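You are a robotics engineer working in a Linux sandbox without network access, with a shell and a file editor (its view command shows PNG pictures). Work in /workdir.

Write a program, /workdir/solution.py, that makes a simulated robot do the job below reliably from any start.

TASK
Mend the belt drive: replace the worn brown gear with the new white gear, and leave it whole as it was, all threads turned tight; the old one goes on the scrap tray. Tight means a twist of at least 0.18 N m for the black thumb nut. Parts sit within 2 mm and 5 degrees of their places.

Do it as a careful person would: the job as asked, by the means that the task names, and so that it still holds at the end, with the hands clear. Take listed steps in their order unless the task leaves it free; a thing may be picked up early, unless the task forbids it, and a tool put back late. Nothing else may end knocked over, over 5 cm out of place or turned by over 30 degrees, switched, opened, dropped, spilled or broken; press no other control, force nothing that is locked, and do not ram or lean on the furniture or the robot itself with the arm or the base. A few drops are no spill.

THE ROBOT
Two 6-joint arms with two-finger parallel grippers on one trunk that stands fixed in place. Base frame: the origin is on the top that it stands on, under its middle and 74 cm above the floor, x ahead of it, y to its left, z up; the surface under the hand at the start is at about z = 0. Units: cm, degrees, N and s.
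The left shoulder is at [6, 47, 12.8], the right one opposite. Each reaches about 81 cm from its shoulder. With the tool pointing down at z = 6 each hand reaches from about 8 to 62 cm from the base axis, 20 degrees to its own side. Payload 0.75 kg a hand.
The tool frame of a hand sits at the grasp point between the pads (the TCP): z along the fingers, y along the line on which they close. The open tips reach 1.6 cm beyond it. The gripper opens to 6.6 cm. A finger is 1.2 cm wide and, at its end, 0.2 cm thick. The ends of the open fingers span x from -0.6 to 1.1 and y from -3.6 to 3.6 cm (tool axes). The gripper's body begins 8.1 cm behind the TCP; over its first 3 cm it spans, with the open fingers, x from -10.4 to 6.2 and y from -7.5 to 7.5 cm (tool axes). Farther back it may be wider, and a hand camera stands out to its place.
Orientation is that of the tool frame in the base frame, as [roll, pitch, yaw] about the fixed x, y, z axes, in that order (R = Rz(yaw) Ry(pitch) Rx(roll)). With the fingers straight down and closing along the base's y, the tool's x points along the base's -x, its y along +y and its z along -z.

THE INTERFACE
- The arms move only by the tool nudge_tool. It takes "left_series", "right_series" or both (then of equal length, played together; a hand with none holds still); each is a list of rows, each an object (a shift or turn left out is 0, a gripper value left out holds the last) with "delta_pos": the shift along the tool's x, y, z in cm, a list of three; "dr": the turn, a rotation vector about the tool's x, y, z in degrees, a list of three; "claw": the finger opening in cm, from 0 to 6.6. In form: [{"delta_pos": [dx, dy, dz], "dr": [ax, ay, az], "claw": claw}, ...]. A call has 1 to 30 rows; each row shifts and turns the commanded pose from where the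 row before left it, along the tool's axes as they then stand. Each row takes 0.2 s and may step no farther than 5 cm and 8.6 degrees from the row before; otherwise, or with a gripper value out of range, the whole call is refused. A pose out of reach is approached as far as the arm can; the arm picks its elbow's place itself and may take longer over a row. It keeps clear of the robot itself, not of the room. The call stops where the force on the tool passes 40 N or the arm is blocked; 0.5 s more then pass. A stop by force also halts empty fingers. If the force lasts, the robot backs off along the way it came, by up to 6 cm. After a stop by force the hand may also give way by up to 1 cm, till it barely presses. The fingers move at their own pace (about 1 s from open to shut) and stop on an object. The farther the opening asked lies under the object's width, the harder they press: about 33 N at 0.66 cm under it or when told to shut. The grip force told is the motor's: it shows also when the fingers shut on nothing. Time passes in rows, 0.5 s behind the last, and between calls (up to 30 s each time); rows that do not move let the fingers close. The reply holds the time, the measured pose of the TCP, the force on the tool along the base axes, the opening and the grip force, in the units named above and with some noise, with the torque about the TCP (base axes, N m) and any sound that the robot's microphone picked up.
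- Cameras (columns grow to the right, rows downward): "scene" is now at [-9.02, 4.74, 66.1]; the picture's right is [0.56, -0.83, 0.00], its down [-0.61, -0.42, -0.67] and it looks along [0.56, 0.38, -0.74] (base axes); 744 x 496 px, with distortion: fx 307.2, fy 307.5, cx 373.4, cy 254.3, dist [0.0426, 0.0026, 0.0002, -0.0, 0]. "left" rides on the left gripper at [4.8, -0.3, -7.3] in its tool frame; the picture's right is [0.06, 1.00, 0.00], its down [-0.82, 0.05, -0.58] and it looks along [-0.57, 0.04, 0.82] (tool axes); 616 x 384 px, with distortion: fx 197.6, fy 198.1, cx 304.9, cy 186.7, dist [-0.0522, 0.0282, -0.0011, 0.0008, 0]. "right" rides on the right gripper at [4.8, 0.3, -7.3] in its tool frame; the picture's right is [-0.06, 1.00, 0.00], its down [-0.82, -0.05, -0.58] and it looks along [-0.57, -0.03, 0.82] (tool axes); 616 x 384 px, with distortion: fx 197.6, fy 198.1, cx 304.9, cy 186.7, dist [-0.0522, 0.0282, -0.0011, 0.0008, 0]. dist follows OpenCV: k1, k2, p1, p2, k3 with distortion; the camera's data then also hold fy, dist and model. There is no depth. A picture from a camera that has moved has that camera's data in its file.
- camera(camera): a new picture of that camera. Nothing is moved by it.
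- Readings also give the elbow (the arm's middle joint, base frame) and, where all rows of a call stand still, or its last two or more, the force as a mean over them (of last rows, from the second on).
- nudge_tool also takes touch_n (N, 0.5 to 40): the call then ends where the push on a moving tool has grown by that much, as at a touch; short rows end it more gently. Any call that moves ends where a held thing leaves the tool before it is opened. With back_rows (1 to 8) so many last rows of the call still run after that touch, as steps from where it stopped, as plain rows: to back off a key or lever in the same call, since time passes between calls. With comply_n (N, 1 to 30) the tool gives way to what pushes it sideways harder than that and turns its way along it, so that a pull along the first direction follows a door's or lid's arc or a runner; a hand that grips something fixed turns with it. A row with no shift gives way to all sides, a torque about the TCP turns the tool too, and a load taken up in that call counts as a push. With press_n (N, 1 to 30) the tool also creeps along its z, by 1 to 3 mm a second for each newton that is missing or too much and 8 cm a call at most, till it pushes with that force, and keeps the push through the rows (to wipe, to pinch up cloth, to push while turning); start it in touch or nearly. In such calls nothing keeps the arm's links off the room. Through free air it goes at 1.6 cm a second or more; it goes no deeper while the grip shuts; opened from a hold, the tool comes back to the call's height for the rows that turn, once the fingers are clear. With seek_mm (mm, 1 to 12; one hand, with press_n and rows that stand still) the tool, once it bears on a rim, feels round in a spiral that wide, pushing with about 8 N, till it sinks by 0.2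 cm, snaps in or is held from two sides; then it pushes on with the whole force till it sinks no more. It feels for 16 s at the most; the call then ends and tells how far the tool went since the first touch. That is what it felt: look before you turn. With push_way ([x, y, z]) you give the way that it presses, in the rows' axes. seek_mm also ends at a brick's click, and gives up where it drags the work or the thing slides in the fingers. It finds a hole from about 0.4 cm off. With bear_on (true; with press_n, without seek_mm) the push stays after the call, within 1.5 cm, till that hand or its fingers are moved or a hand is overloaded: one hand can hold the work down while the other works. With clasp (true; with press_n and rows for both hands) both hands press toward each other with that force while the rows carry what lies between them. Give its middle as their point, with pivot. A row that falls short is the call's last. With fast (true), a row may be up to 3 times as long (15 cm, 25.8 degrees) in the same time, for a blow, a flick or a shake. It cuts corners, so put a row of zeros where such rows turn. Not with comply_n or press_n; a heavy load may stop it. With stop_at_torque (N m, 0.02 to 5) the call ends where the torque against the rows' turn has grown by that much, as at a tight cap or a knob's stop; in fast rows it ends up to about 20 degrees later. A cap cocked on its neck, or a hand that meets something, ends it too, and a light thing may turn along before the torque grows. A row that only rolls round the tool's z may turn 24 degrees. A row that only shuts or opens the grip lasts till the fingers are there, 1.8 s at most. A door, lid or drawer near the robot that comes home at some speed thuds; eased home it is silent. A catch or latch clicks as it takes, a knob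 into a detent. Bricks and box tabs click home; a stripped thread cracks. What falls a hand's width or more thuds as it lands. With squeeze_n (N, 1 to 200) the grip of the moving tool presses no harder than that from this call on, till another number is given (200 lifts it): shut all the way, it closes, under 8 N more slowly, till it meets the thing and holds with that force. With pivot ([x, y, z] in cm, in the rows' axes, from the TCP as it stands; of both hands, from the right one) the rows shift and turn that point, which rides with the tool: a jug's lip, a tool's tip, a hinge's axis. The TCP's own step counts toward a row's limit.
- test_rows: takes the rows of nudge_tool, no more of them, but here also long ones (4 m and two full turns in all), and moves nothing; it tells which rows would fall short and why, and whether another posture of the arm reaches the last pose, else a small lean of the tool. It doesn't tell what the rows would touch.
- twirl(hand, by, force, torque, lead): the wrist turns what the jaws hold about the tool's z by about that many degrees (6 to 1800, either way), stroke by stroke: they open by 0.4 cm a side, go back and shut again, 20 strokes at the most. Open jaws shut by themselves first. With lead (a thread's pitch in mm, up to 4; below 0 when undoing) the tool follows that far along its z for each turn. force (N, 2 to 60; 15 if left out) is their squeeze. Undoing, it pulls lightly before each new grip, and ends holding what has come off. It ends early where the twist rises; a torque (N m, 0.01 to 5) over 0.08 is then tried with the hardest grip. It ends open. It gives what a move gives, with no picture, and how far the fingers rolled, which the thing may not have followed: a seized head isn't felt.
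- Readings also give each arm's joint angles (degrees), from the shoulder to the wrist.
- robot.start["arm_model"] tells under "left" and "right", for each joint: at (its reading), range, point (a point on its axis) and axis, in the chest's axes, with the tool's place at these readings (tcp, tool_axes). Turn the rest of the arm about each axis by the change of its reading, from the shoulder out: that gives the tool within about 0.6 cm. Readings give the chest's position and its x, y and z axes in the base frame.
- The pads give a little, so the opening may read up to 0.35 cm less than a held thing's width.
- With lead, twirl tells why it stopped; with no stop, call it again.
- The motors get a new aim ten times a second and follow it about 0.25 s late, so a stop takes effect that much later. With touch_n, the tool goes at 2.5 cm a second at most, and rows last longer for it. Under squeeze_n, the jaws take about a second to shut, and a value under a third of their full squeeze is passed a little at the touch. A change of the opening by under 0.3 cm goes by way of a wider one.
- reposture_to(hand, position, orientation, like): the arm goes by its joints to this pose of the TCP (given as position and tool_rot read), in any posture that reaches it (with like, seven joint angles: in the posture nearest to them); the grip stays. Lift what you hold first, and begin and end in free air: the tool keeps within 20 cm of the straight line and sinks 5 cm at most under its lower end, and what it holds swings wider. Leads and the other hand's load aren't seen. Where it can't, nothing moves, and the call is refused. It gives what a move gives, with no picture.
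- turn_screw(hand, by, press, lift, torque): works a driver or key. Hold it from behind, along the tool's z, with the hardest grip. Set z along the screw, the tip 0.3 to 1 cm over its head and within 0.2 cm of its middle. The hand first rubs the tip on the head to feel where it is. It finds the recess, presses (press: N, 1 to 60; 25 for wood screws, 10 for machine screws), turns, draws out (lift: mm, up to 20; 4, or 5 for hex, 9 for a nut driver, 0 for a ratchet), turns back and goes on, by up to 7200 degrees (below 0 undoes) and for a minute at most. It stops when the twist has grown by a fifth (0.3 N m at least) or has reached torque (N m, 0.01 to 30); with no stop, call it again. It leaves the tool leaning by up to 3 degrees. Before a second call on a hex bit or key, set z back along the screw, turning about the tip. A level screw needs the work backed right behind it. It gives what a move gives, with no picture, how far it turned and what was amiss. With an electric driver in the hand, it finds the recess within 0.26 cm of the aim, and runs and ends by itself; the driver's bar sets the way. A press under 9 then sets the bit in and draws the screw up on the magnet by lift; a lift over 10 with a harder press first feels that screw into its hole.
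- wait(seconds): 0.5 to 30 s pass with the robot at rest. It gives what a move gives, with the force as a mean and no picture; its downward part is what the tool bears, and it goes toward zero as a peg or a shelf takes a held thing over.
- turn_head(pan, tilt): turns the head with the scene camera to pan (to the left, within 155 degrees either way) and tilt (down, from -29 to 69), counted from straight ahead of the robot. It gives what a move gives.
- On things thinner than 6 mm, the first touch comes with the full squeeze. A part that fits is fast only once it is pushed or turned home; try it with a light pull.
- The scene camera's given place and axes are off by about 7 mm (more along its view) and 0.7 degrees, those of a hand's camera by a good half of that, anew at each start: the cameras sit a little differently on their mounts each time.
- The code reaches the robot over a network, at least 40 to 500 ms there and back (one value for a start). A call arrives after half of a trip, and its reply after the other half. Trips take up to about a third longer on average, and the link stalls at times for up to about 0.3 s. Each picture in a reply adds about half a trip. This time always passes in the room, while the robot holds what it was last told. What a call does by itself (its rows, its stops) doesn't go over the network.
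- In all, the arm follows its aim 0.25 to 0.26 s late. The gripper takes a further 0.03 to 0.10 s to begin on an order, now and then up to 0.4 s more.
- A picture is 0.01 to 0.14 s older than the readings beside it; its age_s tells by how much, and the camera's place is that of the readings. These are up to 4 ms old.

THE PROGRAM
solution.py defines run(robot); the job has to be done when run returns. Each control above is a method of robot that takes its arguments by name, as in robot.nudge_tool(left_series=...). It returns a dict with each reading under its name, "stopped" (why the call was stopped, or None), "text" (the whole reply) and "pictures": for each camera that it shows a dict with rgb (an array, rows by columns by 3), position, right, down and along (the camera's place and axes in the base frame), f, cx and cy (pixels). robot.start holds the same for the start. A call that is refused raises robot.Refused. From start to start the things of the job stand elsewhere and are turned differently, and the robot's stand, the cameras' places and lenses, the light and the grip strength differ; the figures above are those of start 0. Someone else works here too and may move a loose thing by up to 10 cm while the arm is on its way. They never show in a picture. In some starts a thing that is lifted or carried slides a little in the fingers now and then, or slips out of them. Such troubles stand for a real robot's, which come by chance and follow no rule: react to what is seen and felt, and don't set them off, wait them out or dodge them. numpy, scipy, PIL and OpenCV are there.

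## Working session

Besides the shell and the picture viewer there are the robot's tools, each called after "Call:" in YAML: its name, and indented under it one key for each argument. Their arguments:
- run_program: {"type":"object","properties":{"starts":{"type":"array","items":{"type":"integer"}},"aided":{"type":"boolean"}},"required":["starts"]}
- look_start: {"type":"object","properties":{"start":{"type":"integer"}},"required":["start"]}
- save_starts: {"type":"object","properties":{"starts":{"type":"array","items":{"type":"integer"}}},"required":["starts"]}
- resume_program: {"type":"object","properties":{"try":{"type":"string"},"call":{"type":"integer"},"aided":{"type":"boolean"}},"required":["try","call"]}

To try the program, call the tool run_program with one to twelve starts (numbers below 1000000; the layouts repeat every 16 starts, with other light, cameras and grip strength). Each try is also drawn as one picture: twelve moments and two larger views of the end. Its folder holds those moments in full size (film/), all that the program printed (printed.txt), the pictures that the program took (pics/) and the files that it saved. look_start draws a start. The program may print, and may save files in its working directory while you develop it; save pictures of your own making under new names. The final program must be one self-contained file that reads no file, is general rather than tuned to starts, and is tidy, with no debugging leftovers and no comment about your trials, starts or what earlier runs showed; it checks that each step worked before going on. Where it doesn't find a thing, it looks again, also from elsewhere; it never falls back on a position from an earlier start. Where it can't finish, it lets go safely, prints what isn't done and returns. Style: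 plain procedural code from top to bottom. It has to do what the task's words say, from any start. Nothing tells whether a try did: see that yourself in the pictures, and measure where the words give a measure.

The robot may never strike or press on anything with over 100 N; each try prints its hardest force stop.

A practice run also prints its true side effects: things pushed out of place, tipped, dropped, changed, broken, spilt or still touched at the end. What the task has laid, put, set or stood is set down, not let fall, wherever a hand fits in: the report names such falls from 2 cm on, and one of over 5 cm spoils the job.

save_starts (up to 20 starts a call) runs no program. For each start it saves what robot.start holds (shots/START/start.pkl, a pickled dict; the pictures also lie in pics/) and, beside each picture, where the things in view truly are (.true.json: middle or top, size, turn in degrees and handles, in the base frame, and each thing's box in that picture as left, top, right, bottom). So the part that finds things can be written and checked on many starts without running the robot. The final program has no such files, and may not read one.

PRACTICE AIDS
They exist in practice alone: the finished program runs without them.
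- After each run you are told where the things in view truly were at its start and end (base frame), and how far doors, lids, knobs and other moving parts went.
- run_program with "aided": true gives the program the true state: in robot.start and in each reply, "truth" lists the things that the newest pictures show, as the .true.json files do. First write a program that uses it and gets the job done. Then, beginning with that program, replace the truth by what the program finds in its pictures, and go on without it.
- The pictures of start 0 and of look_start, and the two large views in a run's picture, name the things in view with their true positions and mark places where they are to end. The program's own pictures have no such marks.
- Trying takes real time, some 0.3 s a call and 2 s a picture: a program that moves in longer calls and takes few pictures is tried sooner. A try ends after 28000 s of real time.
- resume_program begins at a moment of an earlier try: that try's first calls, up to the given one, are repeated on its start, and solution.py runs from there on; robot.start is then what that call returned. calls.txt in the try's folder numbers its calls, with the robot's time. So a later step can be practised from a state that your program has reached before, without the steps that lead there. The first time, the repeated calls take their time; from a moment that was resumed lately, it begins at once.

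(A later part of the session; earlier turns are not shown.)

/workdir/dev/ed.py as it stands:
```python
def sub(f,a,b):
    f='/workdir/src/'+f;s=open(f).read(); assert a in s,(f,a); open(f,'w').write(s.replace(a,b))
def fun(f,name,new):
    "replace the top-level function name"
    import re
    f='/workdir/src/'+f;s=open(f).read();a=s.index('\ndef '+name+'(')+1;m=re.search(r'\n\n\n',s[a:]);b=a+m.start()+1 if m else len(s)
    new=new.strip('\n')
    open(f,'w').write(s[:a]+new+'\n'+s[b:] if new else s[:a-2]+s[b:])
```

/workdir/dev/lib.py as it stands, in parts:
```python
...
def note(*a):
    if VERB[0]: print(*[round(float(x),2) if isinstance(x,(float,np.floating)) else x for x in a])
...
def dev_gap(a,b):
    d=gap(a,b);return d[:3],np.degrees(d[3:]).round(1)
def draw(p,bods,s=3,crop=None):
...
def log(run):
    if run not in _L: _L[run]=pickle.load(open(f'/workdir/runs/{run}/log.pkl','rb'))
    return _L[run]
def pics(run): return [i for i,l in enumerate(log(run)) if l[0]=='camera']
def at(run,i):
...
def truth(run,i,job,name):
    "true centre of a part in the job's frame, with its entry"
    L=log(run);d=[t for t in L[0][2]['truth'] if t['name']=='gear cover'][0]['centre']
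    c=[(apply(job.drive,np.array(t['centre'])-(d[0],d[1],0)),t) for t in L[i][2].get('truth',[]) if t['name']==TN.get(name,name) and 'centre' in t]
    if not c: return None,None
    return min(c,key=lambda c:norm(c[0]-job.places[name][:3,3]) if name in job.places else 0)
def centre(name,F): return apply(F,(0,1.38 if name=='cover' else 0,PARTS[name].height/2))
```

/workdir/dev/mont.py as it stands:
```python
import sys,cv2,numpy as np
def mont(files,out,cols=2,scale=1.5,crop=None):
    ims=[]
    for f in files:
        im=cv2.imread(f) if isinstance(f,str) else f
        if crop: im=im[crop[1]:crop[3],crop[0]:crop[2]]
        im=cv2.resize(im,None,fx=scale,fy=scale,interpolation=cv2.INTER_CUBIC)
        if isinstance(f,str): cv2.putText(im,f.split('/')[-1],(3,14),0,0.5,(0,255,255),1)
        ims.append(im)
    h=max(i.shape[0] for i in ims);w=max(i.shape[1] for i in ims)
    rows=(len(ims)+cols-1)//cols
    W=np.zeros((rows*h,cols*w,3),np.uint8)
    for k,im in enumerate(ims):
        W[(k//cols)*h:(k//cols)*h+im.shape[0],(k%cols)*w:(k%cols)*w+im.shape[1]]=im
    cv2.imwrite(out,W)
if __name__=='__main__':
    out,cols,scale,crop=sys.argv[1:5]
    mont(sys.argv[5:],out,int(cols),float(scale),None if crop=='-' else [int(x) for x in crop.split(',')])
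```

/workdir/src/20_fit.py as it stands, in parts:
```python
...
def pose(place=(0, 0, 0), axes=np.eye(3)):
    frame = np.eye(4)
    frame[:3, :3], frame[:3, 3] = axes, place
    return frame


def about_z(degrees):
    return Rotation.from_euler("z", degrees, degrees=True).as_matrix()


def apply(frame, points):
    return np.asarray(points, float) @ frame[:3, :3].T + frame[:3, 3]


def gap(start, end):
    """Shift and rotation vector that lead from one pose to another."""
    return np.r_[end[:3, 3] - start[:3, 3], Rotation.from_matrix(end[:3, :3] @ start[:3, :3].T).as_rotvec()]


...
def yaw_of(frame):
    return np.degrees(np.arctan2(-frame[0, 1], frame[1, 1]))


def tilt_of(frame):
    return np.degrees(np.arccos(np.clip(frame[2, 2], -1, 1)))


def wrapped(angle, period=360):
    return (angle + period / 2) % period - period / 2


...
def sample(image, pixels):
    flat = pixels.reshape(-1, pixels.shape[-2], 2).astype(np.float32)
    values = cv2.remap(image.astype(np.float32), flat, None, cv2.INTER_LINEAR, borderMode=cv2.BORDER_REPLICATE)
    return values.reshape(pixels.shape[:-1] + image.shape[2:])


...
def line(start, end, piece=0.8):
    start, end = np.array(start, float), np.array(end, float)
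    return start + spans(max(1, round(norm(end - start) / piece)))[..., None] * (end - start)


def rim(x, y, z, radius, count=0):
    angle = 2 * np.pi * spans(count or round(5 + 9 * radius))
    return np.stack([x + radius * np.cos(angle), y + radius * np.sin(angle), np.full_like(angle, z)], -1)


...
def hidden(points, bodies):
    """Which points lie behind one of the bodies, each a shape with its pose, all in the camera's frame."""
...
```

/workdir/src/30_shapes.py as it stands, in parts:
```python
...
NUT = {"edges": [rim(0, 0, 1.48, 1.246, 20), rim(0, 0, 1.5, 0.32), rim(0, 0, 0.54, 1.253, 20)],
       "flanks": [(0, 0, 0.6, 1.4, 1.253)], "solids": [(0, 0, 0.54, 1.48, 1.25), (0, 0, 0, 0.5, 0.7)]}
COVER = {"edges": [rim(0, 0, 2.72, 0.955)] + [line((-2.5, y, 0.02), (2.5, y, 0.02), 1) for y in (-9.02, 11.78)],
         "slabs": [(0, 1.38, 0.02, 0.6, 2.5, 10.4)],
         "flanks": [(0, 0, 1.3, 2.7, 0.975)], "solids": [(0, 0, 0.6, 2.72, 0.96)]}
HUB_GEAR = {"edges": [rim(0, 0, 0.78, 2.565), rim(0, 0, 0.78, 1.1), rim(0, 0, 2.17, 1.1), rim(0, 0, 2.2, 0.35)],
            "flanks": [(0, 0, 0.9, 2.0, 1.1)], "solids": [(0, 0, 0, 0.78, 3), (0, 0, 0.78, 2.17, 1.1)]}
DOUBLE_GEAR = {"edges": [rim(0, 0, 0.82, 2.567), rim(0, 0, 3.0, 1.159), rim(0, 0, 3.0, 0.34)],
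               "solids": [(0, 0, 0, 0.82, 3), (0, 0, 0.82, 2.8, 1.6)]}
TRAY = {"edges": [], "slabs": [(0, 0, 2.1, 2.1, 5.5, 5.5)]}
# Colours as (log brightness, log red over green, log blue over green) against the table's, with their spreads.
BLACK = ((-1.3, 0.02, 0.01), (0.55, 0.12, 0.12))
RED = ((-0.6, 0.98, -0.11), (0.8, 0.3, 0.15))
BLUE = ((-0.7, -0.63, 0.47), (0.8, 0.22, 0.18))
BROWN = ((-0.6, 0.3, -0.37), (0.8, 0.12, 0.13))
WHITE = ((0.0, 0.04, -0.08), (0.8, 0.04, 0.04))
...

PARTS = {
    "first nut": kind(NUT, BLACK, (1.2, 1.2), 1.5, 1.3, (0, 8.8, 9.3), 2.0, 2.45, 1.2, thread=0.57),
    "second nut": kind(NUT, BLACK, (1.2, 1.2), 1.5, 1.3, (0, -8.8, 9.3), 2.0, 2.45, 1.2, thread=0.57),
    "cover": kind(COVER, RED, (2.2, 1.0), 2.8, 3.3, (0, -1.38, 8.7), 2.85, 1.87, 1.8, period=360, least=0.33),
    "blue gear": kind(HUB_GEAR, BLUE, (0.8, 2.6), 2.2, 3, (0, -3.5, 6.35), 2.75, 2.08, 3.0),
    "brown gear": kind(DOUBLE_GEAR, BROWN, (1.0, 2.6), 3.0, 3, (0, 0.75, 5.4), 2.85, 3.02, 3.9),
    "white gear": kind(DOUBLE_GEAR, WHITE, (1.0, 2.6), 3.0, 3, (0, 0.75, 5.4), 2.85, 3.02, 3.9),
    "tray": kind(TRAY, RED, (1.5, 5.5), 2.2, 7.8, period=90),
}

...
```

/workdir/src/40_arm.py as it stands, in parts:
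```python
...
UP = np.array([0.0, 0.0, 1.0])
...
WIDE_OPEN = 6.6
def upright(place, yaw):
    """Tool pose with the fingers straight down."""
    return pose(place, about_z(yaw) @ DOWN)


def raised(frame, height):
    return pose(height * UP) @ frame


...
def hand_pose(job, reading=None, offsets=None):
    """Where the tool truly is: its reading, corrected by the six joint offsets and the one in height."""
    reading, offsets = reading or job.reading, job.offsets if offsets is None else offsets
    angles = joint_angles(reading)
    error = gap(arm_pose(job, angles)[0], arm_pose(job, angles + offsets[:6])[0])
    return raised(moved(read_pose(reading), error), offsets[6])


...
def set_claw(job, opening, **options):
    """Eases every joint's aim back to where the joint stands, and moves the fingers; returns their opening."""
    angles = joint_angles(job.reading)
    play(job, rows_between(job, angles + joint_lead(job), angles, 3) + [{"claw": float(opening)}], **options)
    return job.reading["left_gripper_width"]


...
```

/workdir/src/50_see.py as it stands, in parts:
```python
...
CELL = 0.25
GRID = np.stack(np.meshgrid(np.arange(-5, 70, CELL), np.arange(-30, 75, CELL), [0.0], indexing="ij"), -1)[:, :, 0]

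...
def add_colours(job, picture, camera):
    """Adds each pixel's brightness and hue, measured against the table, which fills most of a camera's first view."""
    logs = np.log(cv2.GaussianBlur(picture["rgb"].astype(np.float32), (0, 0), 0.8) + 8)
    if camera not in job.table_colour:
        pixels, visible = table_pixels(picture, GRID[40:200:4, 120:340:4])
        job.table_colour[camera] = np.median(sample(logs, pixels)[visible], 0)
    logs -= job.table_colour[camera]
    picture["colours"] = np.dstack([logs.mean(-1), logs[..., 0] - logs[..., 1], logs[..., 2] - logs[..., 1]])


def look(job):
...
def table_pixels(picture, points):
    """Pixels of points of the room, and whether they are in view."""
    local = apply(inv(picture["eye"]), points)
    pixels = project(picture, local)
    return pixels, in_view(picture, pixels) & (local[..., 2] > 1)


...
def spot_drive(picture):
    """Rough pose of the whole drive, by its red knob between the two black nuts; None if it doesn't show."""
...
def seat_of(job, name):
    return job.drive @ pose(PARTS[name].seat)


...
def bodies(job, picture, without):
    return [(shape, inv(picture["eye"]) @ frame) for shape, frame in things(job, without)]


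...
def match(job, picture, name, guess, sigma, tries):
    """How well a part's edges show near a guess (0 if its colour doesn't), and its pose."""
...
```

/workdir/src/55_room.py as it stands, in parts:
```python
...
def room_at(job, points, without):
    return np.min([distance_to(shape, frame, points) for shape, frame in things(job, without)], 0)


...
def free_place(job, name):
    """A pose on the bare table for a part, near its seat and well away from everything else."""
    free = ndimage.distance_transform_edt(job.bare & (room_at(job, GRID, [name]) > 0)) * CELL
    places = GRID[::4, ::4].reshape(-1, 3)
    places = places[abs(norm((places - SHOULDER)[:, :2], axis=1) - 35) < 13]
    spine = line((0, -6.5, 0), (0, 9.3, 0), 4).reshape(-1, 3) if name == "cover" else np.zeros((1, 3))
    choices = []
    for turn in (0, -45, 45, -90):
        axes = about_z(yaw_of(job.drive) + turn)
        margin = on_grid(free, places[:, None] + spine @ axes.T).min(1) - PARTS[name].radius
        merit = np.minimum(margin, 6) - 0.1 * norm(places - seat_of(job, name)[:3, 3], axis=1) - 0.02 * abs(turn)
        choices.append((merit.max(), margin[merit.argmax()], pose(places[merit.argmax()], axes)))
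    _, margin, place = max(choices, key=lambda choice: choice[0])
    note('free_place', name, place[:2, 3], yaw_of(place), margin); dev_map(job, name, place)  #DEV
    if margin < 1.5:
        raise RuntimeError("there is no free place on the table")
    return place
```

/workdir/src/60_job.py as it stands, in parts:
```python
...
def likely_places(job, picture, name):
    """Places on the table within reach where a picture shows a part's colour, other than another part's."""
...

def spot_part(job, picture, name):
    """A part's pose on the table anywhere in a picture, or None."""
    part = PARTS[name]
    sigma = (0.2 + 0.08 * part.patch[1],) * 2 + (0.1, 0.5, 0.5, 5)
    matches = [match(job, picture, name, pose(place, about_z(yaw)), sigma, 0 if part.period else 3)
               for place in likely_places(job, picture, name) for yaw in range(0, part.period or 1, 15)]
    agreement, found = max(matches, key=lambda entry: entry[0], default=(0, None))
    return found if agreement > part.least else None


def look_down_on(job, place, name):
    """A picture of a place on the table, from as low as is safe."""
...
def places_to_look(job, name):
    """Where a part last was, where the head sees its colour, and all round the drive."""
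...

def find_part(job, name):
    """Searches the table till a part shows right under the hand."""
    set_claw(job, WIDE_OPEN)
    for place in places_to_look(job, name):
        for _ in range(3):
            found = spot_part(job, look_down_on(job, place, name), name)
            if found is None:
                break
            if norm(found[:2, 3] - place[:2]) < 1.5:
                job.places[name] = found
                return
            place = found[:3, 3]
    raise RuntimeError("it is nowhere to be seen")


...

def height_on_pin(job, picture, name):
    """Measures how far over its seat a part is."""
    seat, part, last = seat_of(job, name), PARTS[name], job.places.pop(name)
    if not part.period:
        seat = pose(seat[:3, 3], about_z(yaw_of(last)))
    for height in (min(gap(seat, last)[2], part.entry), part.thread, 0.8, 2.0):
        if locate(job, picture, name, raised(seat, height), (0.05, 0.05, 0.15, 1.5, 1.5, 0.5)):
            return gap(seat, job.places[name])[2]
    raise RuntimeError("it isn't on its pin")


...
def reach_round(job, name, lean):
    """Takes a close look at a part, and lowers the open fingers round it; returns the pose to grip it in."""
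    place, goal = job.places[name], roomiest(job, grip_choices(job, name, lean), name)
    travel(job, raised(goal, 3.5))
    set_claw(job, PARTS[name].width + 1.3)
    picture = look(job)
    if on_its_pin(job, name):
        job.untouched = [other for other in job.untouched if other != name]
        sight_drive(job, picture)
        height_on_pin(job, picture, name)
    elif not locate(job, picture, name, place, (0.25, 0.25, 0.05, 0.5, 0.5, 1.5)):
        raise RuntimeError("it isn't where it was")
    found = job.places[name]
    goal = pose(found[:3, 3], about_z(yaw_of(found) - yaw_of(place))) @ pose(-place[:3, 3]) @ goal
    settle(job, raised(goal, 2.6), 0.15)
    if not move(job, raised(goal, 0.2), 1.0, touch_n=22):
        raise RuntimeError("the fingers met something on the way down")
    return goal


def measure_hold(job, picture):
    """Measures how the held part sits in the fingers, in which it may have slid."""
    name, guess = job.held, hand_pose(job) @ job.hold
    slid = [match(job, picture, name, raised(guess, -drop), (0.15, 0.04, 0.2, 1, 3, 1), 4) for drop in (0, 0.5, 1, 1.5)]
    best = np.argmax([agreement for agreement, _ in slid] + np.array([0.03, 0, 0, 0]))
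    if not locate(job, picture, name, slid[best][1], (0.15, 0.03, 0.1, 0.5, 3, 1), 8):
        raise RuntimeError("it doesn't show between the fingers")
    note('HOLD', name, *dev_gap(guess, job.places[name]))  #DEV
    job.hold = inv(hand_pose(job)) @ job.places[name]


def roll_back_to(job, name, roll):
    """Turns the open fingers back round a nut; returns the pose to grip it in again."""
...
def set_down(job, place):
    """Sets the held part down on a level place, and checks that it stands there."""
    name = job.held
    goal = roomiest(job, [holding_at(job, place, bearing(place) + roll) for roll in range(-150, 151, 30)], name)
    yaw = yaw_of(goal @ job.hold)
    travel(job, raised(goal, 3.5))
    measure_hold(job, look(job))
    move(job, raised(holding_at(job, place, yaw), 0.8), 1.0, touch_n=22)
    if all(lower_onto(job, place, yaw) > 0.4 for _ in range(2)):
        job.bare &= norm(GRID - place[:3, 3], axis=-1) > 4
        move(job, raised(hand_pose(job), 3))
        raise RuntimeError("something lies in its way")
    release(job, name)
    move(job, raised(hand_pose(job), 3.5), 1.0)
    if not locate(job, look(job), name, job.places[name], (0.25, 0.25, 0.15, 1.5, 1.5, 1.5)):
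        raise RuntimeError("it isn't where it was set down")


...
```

```bash
cd /workdir && mkdir -p tmp && cat > tmp/a.py <<'E'
import sys;sys.path.insert(0,'dev')
from lib import *
ims=[]
for run,i,name in [('011_start12',405,'second nut'),('011_start12',468,'second nut'),('011_start12',567,'first nut'),('011_start7',225,'cover'),('011_start9',398,'cover'),('011_start9',399,'cover')]:
    P=pics(run); i=min(P,key=lambda j:abs(j-i))
    job,p=at(run,i)
    F=job.places[name]
    pix,vis=table_pixels(p,apply(F,rim(0,0,PARTS[name].patch[0],0.8*PARTS[name].patch[1])))
    print(run,i,np.percentile(sample(p['colours'],pix).reshape(-1,3),[10,50,90],axis=0).T.round(2).tolist(),job.table_colour)
    ims.append(draw(p,[],1))
mont(ims,'tmp/m.png',2,1)
E
python3 tmp/a.py
```

```text
011_start12 405 [[-0.7, -0.65, -0.58], [0.02, 0.03, 0.04], [-0.01, -0.0, 0.0]] {'scene': array([5.03, 5.01, 4.99], dtype=float32), 'left': array([4.99, 5.  , 4.99], dtype=float32)}
011_start12 468 [[-0.82, -0.73, -0.64], [0.02, 0.03, 0.04], [-0.01, -0.0, 0.0]] {'scene': array([5.03, 5.01, 4.99], dtype=float32), 'left': array([4.99, 5.  , 4.99], dtype=float32)}
011_start12 567 [[-0.72, -0.69, -0.58], [0.02, 0.02, 0.03], [-0.01, -0.0, 0.01]] {'scene': array([5.03, 5.01, 4.99], dtype=float32), 'left': array([4.99, 5.  , 4.99], dtype=float32)}
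011_start7 225 [[-1.75, -1.28, -0.75], [0.81, 0.96, 1.08], [-0.15, -0.12, -0.1]] {'scene': array([4.97, 4.98, 4.96], dtype=float32), 'left': array([4.87, 4.86, 4.85], dtype=float32)}
011_start9 399 [[-0.6, -0.5, -0.43], [0.59, 0.73, 0.83], [-0.08, -0.07, -0.05]] {'scene': array([4.96, 4.99, 4.97], dtype=float32), 'left': array([5.03, 5.06, 5.05], dtype=float32)}
011_start9 399 [[-0.6, -0.5, -0.43], [0.59, 0.73, 0.83], [-0.08, -0.07, -0.05]] {'scene': array([4.96, 4.99, 4.97], dtype=float32), 'left': array([5.03, 5.06, 5.05], dtype=float32)}
```

View /workdir/tmp/m.png

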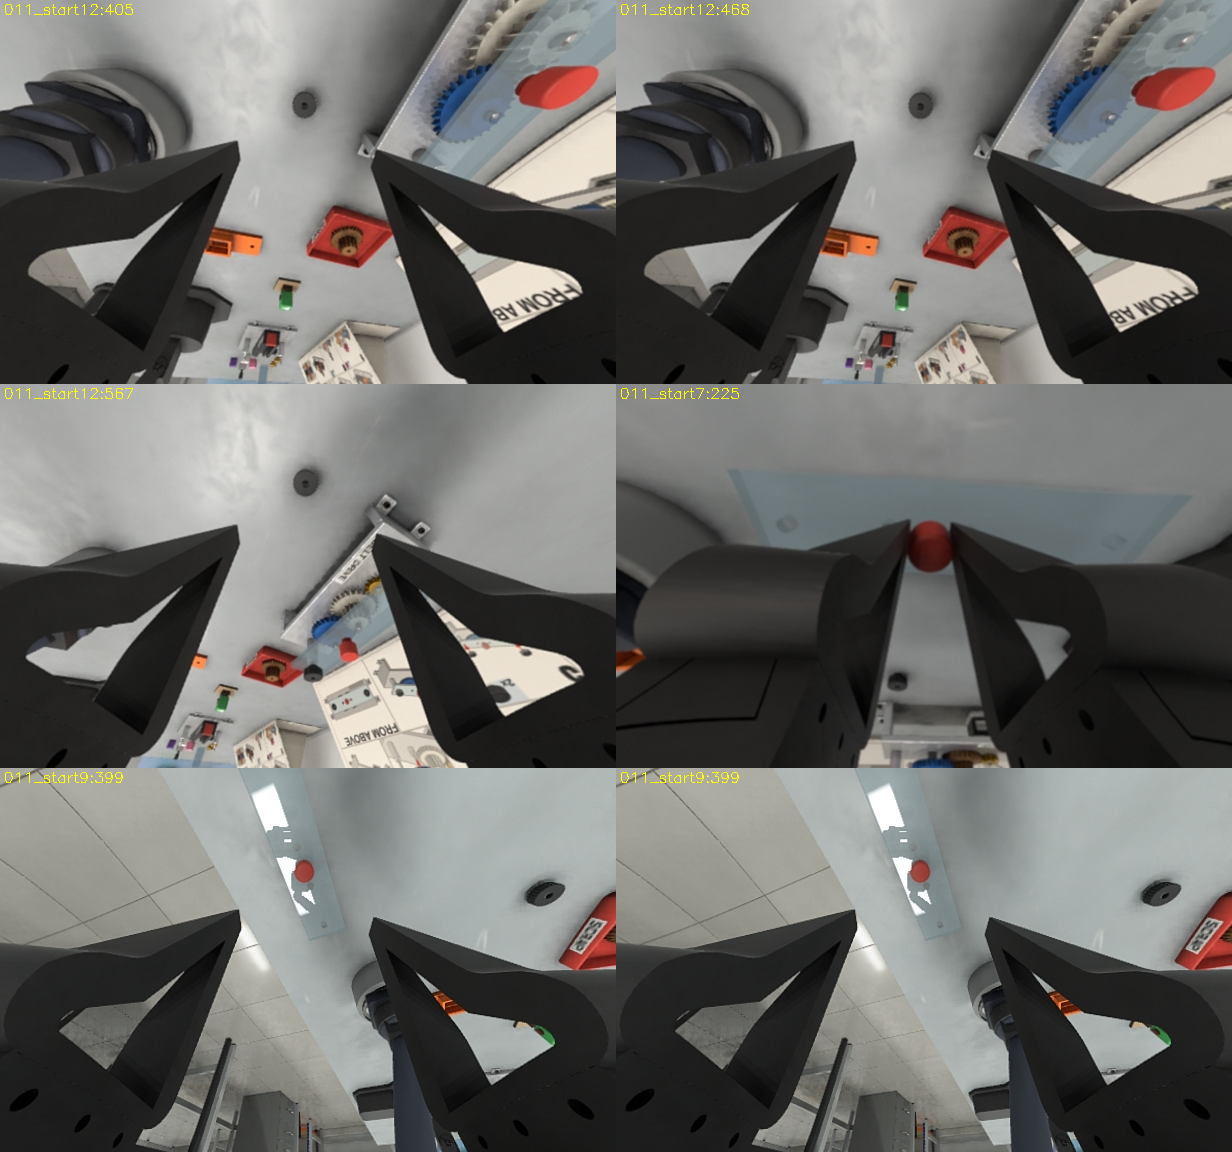

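```bash
cd /workdir && cat > tmp/a.py <<'E'
import sys;sys.path.insert(0,'dev')
from lib import *
import os
out={}
for d in sorted(glob.glob('runs/009_*')+glob.glob('runs/011_*')):
    run=os.path.basename(d)
    for i in pics(run):
        if 'job' not in log(run)[i][2]: continue
        j=log(run)[i][2]['job']
        if not j['places'] or log(run)[i][2]['eye'][2,3]<20: continue
        job,p=at(run,i)
        cam=log(run)[i][1]['camera']
        for name,F in job.places.items():
            if F[2,3]>1 or name==job.held or name=='tray': continue
            c,t=truth(run,i,job,name)
            if c is None or norm(c-centre(name,F))>0.5: continue
            if cam=='left' and norm(F[:2,3]-p['eye'][:2,3])>18: continue
            pts=apply(F,rim(0,0,PARTS[name].patch[0],0.6*PARTS[name].patch[1]))
            pix,vis=table_pixels(p,pts)
            if not vis.all() or hidden(apply(inv(p['eye']),pts),bodies(job,p,[name])).any(): continue
            out.setdefault((name.split()[-1] if 'nut' in name else name,cam),[]).append(np.median(sample(p['colours'],pix).reshape(-1,3),0))
for k,v in sorted(out.items()):
    print(k,len(v),np.percentile(v,[0,5,50,95,100],axis=0).T.round(2).tolist())
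E
python3 tmp/a.py
```

```text
('blue gear', 'left') 16 [[-0.54, -0.5, -0.41, -0.34, -0.31], [-0.62, -0.57, -0.5, -0.45, -0.45], [0.43, 0.43, 0.45, 0.46, 0.47]]
('brown gear', 'left') 10 [[-1.3, -1.18, -0.77, -0.67, -0.66], [0.28, 0.28, 0.3, 0.37, 0.39], [-0.38, -0.37, -0.31, -0.3, -0.3]]
('brown gear', 'scene') 5 [[-1.09, -1.07, -0.81, -0.8, -0.8], [0.36, 0.36, 0.37, 0.39, 0.39], [-0.47, -0.46, -0.41, -0.4, -0.4]]
('cover', 'left') 18 [[-0.56, -0.52, -0.37, -0.26, -0.2], [0.83, 0.83, 0.88, 0.96, 0.96], [-0.11, -0.11, -0.1, -0.08, -0.08]]
('cover', 'scene') 18 [[-1.11, -1.1, -0.67, -0.53, -0.32], [0.02, 0.02, 0.75, 0.89, 0.9], [-0.09, -0.09, -0.06, -0.02, -0.02]]
('nut', 'left') 71 [[-1.07, -1.02, -0.76, -0.52, -0.3], [0.0, 0.01, 0.03, 0.04, 0.04], [-0.01, -0.0, 0.0, 0.01, 0.01]]
('nut', 'scene') 95 [[-1.32, -1.24, -0.99, -0.81, -0.73], [-0.02, -0.01, 0.01, 0.03, 0.04], [-0.02, -0.01, 0.0, 0.02, 0.03]]
('white gear', 'left') 26 [[-0.59, -0.31, 0.1, 0.24, 0.27], [0.02, 0.04, 0.05, 0.06, 0.06], [-0.1, -0.1, -0.08, -0.08, -0.07]]
('white gear', 'scene') 56 [[-1.15, -0.98, 0.09, 0.26, 0.28], [0.01, 0.03, 0.05, 0.06, 0.06], [-0.09, -0.09, -0.08, -0.02, -0.01]]
```

```bash
cd /workdir && cat > tmp/a.py <<'E'
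import sys;sys.path.insert(0,'dev')
from lib import *
import os
out=[]
for d in sorted(glob.glob('runs/009_*')+glob.glob('runs/011_*')):
    run=os.path.basename(d)
    for i in pics(run):
        if 'job' not in log(run)[i][2]: continue
        j=log(run)[i][2]['job']
        if not j['places'] or log(run)[i][2]['eye'][2,3]<20 or log(run)[i][1]['camera']!='left': continue
        job,p=at(run,i)
        for name,F in job.places.items():
            if F[2,3]>1 or name==job.held or 'nut' not in name: continue
            c,t=truth(run,i,job,name)
            if c is None or norm(c-centre(name,F))>0.5: continue
            if norm(F[:2,3]-p['eye'][:2,3])>18: continue
            pts=apply(F,rim(0,0,PARTS[name].patch[0],0.6*PARTS[name].patch[1]))
            pix,vis=table_pixels(p,pts)
            if not vis.all() or hidden(apply(inv(p['eye']),pts),bodies(job,p,[name])).any(): continue
            b=np.median(sample(p['colours'],pix)[...,0]); pr,_=table_pixels(p,apply(F,rim(0,0,1.2,2.6))); r=np.median(sample(p['colours'],pr)[...,0])
            u,v=pix.reshape(-1,2).mean(0)
            im=cv2.getRectSubPix(p['rgb'][...,::-1].copy(),(80,80),(float(u),float(v)));im=cv2.resize(im,None,fx=2,fy=2)
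            cv2.putText(im,f'{b:.2f} {r:.2f}',(3,14),0,0.5,(0,255,255),1);cv2.putText(im,f'{run[-7:]}:{i}',(3,154),0,0.5,(0,255,255),1)
            out.append((b,r,im))
out.sort(key=lambda o:-o[0])
print(np.percentile([o[0]-o[1] for o in out],[0,5,50,95,100]))
mont([o[2] for o in out[:14]],'tmp/m.png',7,1)
E
python3 tmp/a.py
```

```text
[-0.93 -0.89 -0.81 -0.69 -0.53]
```

View /workdir/tmp/m.png

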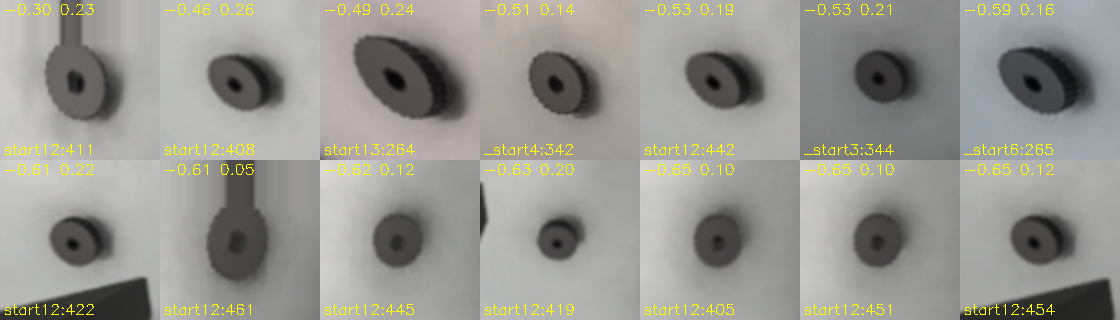

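```bash
cd /workdir && cat > tmp/a.py <<'E'
import sys;sys.path.insert(0,'dev')
from lib import *
import os
from multiprocessing import Pool
def one(d):
    run=os.path.basename(d);out=[]
    for i in pics(run):
        r=log(run)[i][2]
        if 'job' not in r or not r['job']['held'] or log(run)[i][1]['camera']!='left': continue
        job,p=at(run,i);name=job.held
        guess=hand_pose(job)@job.hold
        if 'nut' in name: guess=hand_pose(job)@inv(upright(2.0*UP,0))
        a1,f1=match(job,p,name,guess,(0.12,0.04,0.1,0.7,0.7,1),4)
        sl=[match(job,p,name,raised(guess,-drop),(0.15,0.04,0.2,1,3,1),4) for drop in (0,0.5,1)]
        a2,f2=max(sl,key=lambda s:s[0])
        c,t=truth(run,i,job,name)
        out.append((run,i,name,a1,a2,gap(guess,f1),gap(guess,f2),tilt_of(f1),tilt_of(f2),t['tilt'] if t else np.nan))
    return out
with Pool(2) as P: res=sum(P.map(one,sorted(glob.glob('runs/009_*')+glob.glob('runs/011_*'))),[])
pickle.dump(res,open('tmp/hold.pkl','wb'))
for n in ('nut','cover','blue','brown','white'):
    R=[r for r in res if n in r[2]]
    print(n,len(R),'tight',np.percentile([r[3] for r in R],[0,5,50]).round(2),'wide',np.percentile([r[4] for r in R],[0,5,50]).round(2))
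    for r in R:
        if r[4]-r[3]>0.04 or r[9]>2: print('  ',r[0],r[1],round(r[3],2),round(r[4],2),r[5][:3],r[6][:3],'tilts',round(r[7],1),round(r[8],1),r[9])
E
time python3 tmp/a.py
```

```text
nut 132 tight [0.51 0.56 0.69] wide [0.53 0.58 0.69]
   011_start12 610 0.73 0.74 [-0.01  0.    0.05] [0.01 0.   0.05] tilts 2.3 1.5 3
   011_start15 430 0.71 0.71 [-0.01  0.   -0.05] [ 0.    0.   -0.06] tilts 3.9 4.2 4
   011_start15 532 0.68 0.68 [ 0.03 -0.01  0.02] [ 0.04 -0.01  0.02] tilts 4.2 4.8 4
   011_start16 521 0.67 0.67 [ 0.12 -0.01  0.04] [ 0.13 -0.01  0.04] tilts 4.7 4.8 5
   011_start3 439 0.63 0.65 [-0.07 -0.    0.01] [-0.06  0.    0.02] tilts 3.6 4.4 4
   011_start3 554 0.68 0.69 [ 0.02 -0.    0.03] [ 0.06 -0.   -0.  ] tilts 3.1 4.1 3
cover 67 tight [0.32 0.4  0.53] wide [0.33 0.41 0.55]
   011_start15 392 0.36 0.52 [-0.03 -0.04  0.08] [ 0.12 -0.18 -0.52] tilts 0.2 3.1 3
   011_start4 453 0.45 0.6 [-0.15 -0.02  0.05] [-0.02  0.   -0.52] tilts 0.7 0.1 0
   011_start7 427 0.43 0.57 [ 0.07  0.01 -0.04] [-0.02  0.02 -0.63] tilts 0.8 0.6 0
blue 68 tight [0.46 0.47 0.55] wide [0.47 0.47 0.55]
brown 68 tight [0.36 0.51 0.68] wide [0.5  0.55 0.68]
   009_start0 256 0.55 0.61 [ 0.02  0.05 -0.06] [ 0.13 -0.27 -0.2 ] tilts 1.2 3.2 4
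   009_start5 262 0.36 0.6 [-0.1   0.01 -0.22] [-0.01 -0.12 -0.84] tilts 0.6 3.6 3
   009_start5 268 0.46 0.51 [-0.03 -0.04 -0.2 ] [-0.06 -0.11 -0.31] tilts 1.4 2.3 4
   011_start16 264 0.46 0.55 [0.01 0.05 0.02] [ 0.16 -0.25 -0.11] tilts 0.8 3.6 3
   011_start7 294 0.51 0.5 [-0.    0.03  0.02] [-0.01  0.02  0.01] tilts 0.4 0.3 3
white 35 tight [0.29 0.29 0.74] wide [0.62 0.67 0.76]
   009_start14 274 0.29 0.71 [0.01 0.04 0.11] [ 0.1  -0.18 -0.88] tilts 0.6 0.4 0
   009_start14 278 0.76 0.79 [ 0.18 -0.   -0.21] [ 0.2  -0.   -0.18] tilts 1.7 2.8 3
   009_start8 284 0.29 0.7 [-0.1   0.08  0.15] [ 0.07 -0.06 -1.33] tilts 1.7 0.1 0
   009_start8 288 0.29 0.82 [ 0.23 -0.03  0.2 ] [ 0.11 -0.02 -1.38] tilts 0.4 0.5 0
   009_start8 289 0.3 0.82 [ 0.23 -0.02  0.17] [ 0.1  -0.01 -1.38] tilts 0.5 0.5 0
   009_start8 290 0.3 0.83 [ 0.23 -0.02  0.2 ] [ 0.1  -0.02 -1.38] tilts 0.4 0.5 0
real	1m15.698s
user	2m23.863s
sys	0m0.380s
```

```bash
cd /workdir && cat > tmp/a.py <<'E'
import sys;sys.path.insert(0,'dev')
from lib import *
import os
from multiprocessing import Pool
HOLES=[rim(0,y,0.6,0.36,6) for y in (-7.42,10.18)]
def one(d):
    run=os.path.basename(d);out=[];n=0
    t0=[int(l.split()[0]) for l in open(d+'/say.txt') if '===== mount cover' in l]
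    if not t0: return []
    for i in [i for i in pics(run) if i>t0[0]][:2]:
        r=log(run)[i][2]
        job,p=at(run,i);name='cover'
        if job.held or log(run)[i][1]['camera']!='left': continue
        c,t=truth(run,i,job,name); last=job.places[name]
        yaw=yaw_of(last)+wrapped(t['yaw']+90-yaw_of(last),180)
        F=pose(c*(1,1,0),about_z(yaw))@pose((0,-1.38,0))
        res=[]
        for holes in (0,1):
            PARTS['cover'].shape={**COVER,'edges':COVER['edges']+HOLES*holes}
            res+=[match(job,p,name,F@pose(axes=about_z(a)),(0.28,0.28,0.1,.5,.5,5),0)[0] for a in (0,180)]
        out.append(f'{run} {i} h {p["eye"][2,3]:.0f} moved {norm(gap(last,F)[:2]):.1f} turned {yaw-yaw_of(last):.0f} {np.round(res,2)}')
    return out
with Pool(2) as P: print(*sum(P.map(one,sorted(glob.glob('runs/009_*')+glob.glob('runs/011_*'))),[]),sep='\n')
E
time python3 tmp/a.py
```

```text
009_start0 350 h 23 moved 0.1 turned 0 [0.58 0.46 0.56 0.39]
009_start0 354 h 14 moved 0.1 turned 0 [0.59 0.4  0.57 0.34]
009_start10 402 h 23 moved 0.2 turned 1 [0.57 0.45 0.54 0.39]
009_start10 406 h 14 moved 0.1 turned 1 [0.53 0.39 0.54 0.33]
009_start11 391 h 24 moved 0.2 turned -0 [0.5  0.43 0.47 0.37]
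009_start11 395 h 14 moved 0.1 turned 0 [0.46 0.34 0.47 0.29]
009_start14 348 h 23 moved 0.1 turned 0 [0.55 0.43 0.54 0.37]
009_start14 352 h 14 moved 0.2 turned 0 [0.64 0.45 0.62 0.38]
009_start5 365 h 23 moved 0.2 turned -0 [0.48 0.36 0.47 0.31]
009_start5 370 h 13 moved 0.3 turned -1 [0.47 0.35 0.45 0.29]
011_start1 374 h 23 moved 0.2 turned 0 [0.55 0.44 0.53 0.38]
011_start1 380 h 13 moved 0.0 turned -0 [0.5  0.37 0.5  0.31]
011_start12 367 h 23 moved 0.1 turned 1 [0.54 0.41 0.51 0.36]
011_start12 372 h 13 moved 0.2 turned 1 [0.53 0.41 0.5  0.35]
011_start13 375 h 24 moved 0.0 turned 0 [0.59 0.44 0.58 0.38]
011_start13 380 h 14 moved 0.1 turned 0 [0.66 0.46 0.64 0.4 ]
011_start15 377 h 24 moved 0.3 turned 0 [0.54 0.43 0.52 0.37]
011_start15 382 h 14 moved 0.3 turned -0 [0.62 0.44 0.6  0.37]
011_start16 359 h 23 moved 0.1 turned 0 [0.48 0.39 0.47 0.33]
011_start16 364 h 14 moved 5.4 turned 0 [0.5  0.38 0.47 0.33]
011_start2 372 h 23 moved 0.2 turned -0 [0.54 0.44 0.52 0.38]
011_start2 377 h 14 moved 0.3 turned -0 [0.61 0.42 0.59 0.36]
011_start3 381 h 23 moved 0.0 turned -1 [0.54 0.4  0.52 0.35]
011_start3 386 h 14 moved 0.0 turned -1 [0.62 0.44 0.59 0.38]
011_start4 433 h 24 moved 0.3 turned 0 [0.61 0.45 0.6  0.39]
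011_start4 438 h 14 moved 0.2 turned 0 [0.62 0.42 0.62 0.36]
011_start7 411 h 23 moved 0.0 turned 1 [0.5  0.44 0.5  0.39]
011_start7 416 h 14 moved 0.1 turned 1 [0.53 0.37 0.52 0.31]
011_start9 399 h 23 moved 0.2 turned 0 [0.59 0.48 0.59 0.42]
011_start9 404 h 24 moved 0.2 turned 0 [0. 0. 0. 0.]
real	0m5.324s
user	0m9.346s
sys	0m0.275s
```

```bash
cd /workdir && cat > tmp/e.py <<'E'
import sys;sys.path.insert(0,'dev')
from ed import *
sub('30_shapes.py','BLACK = ((-1.3, 0.02, 0.01), (0.55, 0.12, 0.12))','BLACK = ((-1.3, 0.02, 0.01), (0.9, 0.1, 0.1))')
sub('30_shapes.py','''COVER = {"edges": [rim(0, 0, 2.72, 0.955)] + [line((-2.5, y, 0.02), (2.5, y, 0.02), 1) for y in (-9.02, 11.78)],''',
'''COVER = {"edges": [rim(0, 0, 2.72, 0.955), rim(0, -7.42, 0.6, 0.36, 6), rim(0, 10.18, 0.6, 0.36, 6),
                   *[line((-2.5, y, 0.02), (2.5, y, 0.02), 1) for y in (-9.02, 11.78)]],''')
fun('30_shapes.py','kind','''
def kind(shape, colour, patch, radius, seat=None, grip=0.0, width=0.0, entry=0.0, thread=0.0, period=0, least=0.45):
    """Describes a thing.

    patch: height and radius of the disc that shows its colour; radius: the room it takes on the table;
    seat: its place on the drive; grip: the TCP's height over its foot; width: between the fingers;
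    entry and thread: how far over the seat it meets its pin and its thread; period: of its looks in
    yaw (0 if it is round); least: the share of its edges that a picture has to confirm.
    """
    return SimpleNamespace(**locals())
''')
s=open('src/30_shapes.py').read()
a=s.index('PARTS = {');b=s.index('}\n',a)
s=s[:a]+'''PARTS = {
    "first nut": kind(NUT, BLACK, (1.2, 1.2), 1.3, (0, 8.8, 9.3), 2.0, 2.45, 1.2, thread=0.57),
    "second nut": kind(NUT, BLACK, (1.2, 1.2), 1.3, (0, -8.8, 9.3), 2.0, 2.45, 1.2, thread=0.57),
    "cover": kind(COVER, RED, (2.2, 1.0), 3.3, (0, -1.38, 8.7), 2.85, 1.87, 1.8, period=360, least=0.3),
    "blue gear": kind(HUB_GEAR, BLUE, (0.8, 2.6), 3, (0, -3.5, 6.35), 2.75, 2.08, 3.0, least=0.38),
    "brown gear": kind(DOUBLE_GEAR, BROWN, (1.0, 2.6), 3, (0, 0.75, 5.4), 2.85, 3.02, 3.9, least=0.4),
    "white gear": kind(DOUBLE_GEAR, WHITE, (1.0, 2.6), 3, (0, 0.75, 5.4), 2.85, 3.02, 3.9),
    "tray": kind(TRAY, RED, (1.5, 5.5), 7.8, period=90),
'''+s[b:]
open('src/30_shapes.py','w').write(s)
sub('50_see.py','np.arange(-5, 70, CELL)','np.arange(-10, 70, CELL)')
sub('50_see.py','GRID[40:200:4, 120:340:4]','GRID[60:220:4, 120:340:4]')
sub('55_room.py','''    free = ndimage.distance_transform_edt(job.bare & (room_at(job, GRID, [name]) > 0)) * CELL
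''','''    free = ndimage.distance_transform_edt(job.bare & (room_at(job, GRID, [name]) > 0) & (GRID[..., 0] > -3)) * CELL
''')
fun('50_see.py','locate','''
def best_match(job, picture, name, guesses, sigma, tries=4):
    matches = [match(job, picture, name, guess, sigma, tries) for guess in guesses]
    return max(matches, key=lambda entry: entry[0], default=(0, None))


def locate(job, picture, name, guesses, sigma, tries=4):
    """Measures a part near one of the guesses and notes its pose; tells whether it showed there."""
    agreement, found = best_match(job, picture, name, guesses, sigma, tries)
    if agreement > PARTS[name].least:
        job.places[name] = found
    return agreement > PARTS[name].least
''')
fun('60_job.py','spot_part','''
def spot_part(job, picture, name):
    """Locates a part on the table anywhere in a picture."""
    part = PARTS[name]
    guesses = [pose(place, about_z(yaw)) for place in likely_places(job, picture, name)
               for yaw in range(0, part.period or 1, 15)]
    if name in job.places and job.places[name][2, 3] < 1:
        guesses.append(job.places[name])
    sigma = (0.2 + 0.08 * part.patch[1],) * 2 + (0.1, 0.5, 0.5, 5)
    return locate(job, picture, name, guesses, sigma, 0 if part.period else 3)
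''')
fun('60_job.py','find_part','''
def find_part(job, name):
    """Searches the table till a part shows right under the hand."""
    set_claw(job, WIDE_OPEN)
    for place in places_to_look(job, name):
        for _ in range(3):
            if not spot_part(job, look_down_on(job, place, name), name):
                break
            if norm(job.places[name][:2, 3] - place[:2]) < 1.5:
                return
            place = job.places[name][:3, 3]
    raise RuntimeError("it is nowhere to be seen")
''')
fun('60_job.py','height_on_pin','''
def height_on_pin(job, picture, name):
    """Measures how far over its seat a part is."""
    seat, part, last = seat_of(job, name), PARTS[name], job.places.pop(name)
    guesses = [raised(seat, height) for height in (min(gap(seat, last)[2], part.entry), *np.arange(0, part.entry, 0.6))]
    if not locate(job, picture, name, guesses, (0.05, 0.05, 0.15, 1.5, 1.5, 0.5), 2):
        raise RuntimeError("it isn't on its pin")
    return gap(seat, job.places[name])[2]
''')
sub('60_job.py','locate(job, picture, name, place, (0.25','locate(job, picture, name, [place], (0.25')
sub('60_job.py','locate(job, look(job), name, job.places[name], (0.25','locate(job, look(job), name, [job.places[name]], (0.25')
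fun('60_job.py','measure_hold','''
def measure_hold(job, picture):
    """Measures how the held part sits in the fingers, in which it may have slid down and tilted."""
    name, guess = job.held, hand_pose(job) @ job.hold
    steady = match(job, picture, name, guess, (0.12, 0.04, 0.1, 0.7, 0.7, 1), 4)
    slid = best_match(job, picture, name, [raised(guess, -drop) for drop in (0, 0.5, 1, 1.5)], (0.15, 0.04, 0.2, 1, 3, 1))
    agreement, found = slid if slid[0] > steady[0] + 0.04 else steady
    if agreement < 0.75 * PARTS[name].least:
        raise RuntimeError("it doesn't show between the fingers")
    note('HOLD', name, agreement, *dev_gap(guess, found))  #DEV
    job.places[name], job.hold = found, inv(hand_pose(job)) @ found
''')
E
python3 tmp/e.py; grep -n "\.height" src/*.py dev/lib.py dev/slides.py; sed -i "s/PARTS\[name\].height\/2/{'cover':2.8,'blue gear':2.2}.get(name,1.5 if 'nut' in name else 3)\/2/" dev/lib.py; cat dev/slides.py
cat > tmp/a.py <<'E'
import sys;sys.path.insert(0,'dev')
from lib import *
import lib,os
for d in sorted(glob.glob('runs/009_*')+glob.glob('runs/011_*')):
    run=os.path.basename(d);row=[]
    P=[i for i in pics(run) if 'job' in log(run)[i][2]][:2]
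    for i in P:
        job,p=at(run,i)
        for B in (((-1.3, 0.02, 0.01), (0.55, 0.12, 0.12)),((-1.3, 0.02, 0.01), (0.9, 0.1, 0.1))):
            lib.BLACK=B; sc=[]; lib.note=lambda *a: sc.append(a[1])
            F=lib.spot_drive(p); row.append(f'{sc[0]:.2f} '+(f'{F[0,3]:5.1f} {F[1,3]:5.1f} {yaw_of(F):4.0f}' if F is not None else 'none'))
    print(run[-7:],' | '.join(row))
E
python3 tmp/a.py
```

```text
dev/lib.py:44:def centre(name,F): return apply(F,(0,1.38 if name=='cover' else 0,PARTS[name].height/2))
import sys,glob,re,numpy as np
for f in sorted(glob.glob(f'/workdir/runs/{sys.argv[1]}*/say.txt')):
    for l in open(f):
        if ' HOLD ' in l:
            v=[np.array(x.split(),float) for x in re.findall(r'\[([^]]*)\]',l)]
            if np.linalg.norm(v[0])>.3 or np.linalg.norm(v[1])>4: print(f.split('/')[3][4:],l.strip())
_start0 0.76  30.0  26.1   -0 | 0.75  30.0  26.1   -0 | 0.58  29.7  26.9    2 | 0.80  29.7  26.9    2
start10 0.80  38.8  17.6   -0 | 0.71  38.8  17.6   -0 | 0.55  40.3  17.9   -4 | 0.72  40.3  17.9   -4
start11 0.80  40.0  17.1   -0 | 0.78  40.0  17.1   -0 | 0.60  39.8  17.6   -2 | 0.74  39.8  17.6   -2
start14 0.82  35.0  26.4   -0 | 0.70  35.0  26.4   -0 | 0.59  34.5  27.6   -0 | 0.79  34.5  27.6   -0
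_start5 0.77  28.8  27.4   -0 | 0.77  28.8  27.4   -0 | 0.60  29.2  26.6   -0 | 0.77  29.2  26.6    2
_start8 0.80  28.5  17.1   -0 | 0.75  28.5  17.1   -0 | 0.61  29.5  17.1   -2 | 0.78  29.5  17.1   -0
_start1 0.75  38.2  26.6   -0 | 0.63  38.2  26.6   -0 | 0.67  40.0  26.4   -2 | 0.79  40.0  26.4   -2
start12 0.68  28.8  17.9   -0 | 0.75  28.8  17.9   -2 | 0.57  29.8  17.1   -2 | 0.76  29.8  17.1   -2
start13 0.81  35.0  27.6   -0 | 0.73  35.0  27.6   -2 | 0.67  34.8  27.1   -2 | 0.79  34.8  27.1   -0
start15 0.76  34.8  22.6   -0 | 0.70  34.8  22.6   -0 | 0.64  34.9  20.9    4 | 0.78  34.9  20.9    4
start16 0.80  30.2  26.6   -0 | 0.76  30.2  26.6   -0 | 0.55  29.7  26.9    2 | 0.80  29.7  26.9    2
_start2 0.83  33.7  22.4    2 | 0.69  33.7  22.4    2 | 0.64  34.3  21.6   -2 | 0.79  34.3  21.6   -2
_start3 0.86  39.0  17.4   -0 | 0.69  39.0  17.4   -0 | 0.66  38.9  17.6    4 | 0.78  38.9  17.6    6
_start4 0.81  40.2  21.9   -0 | 0.69  40.2  21.9   -0 | 0.45 none | 0.56  40.1  23.4   -4
_start6 0.59  24.0  22.6   -0 | 0.72  24.0  22.6   -2 | 0.59  23.2  22.9   -0 | 0.80  23.2  22.9   -0
_start7 0.76  28.0  27.4    2 | 0.77  28.0  27.4   -0 | 0.58  29.7  28.4    4 | 0.77  29.7  28.4    2
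_start8 0.80  28.5  17.1   -0 | 0.75  28.5  17.1   -0 | 0.61  29.5  17.1   -2 | 0.78  29.5  17.1   -0
_start9 0.74  30.2  26.9   -0 | 0.74  30.2  26.9    2 | 0.56  29.4  27.9   -6 | 0.79  29.4  27.9   -6
```

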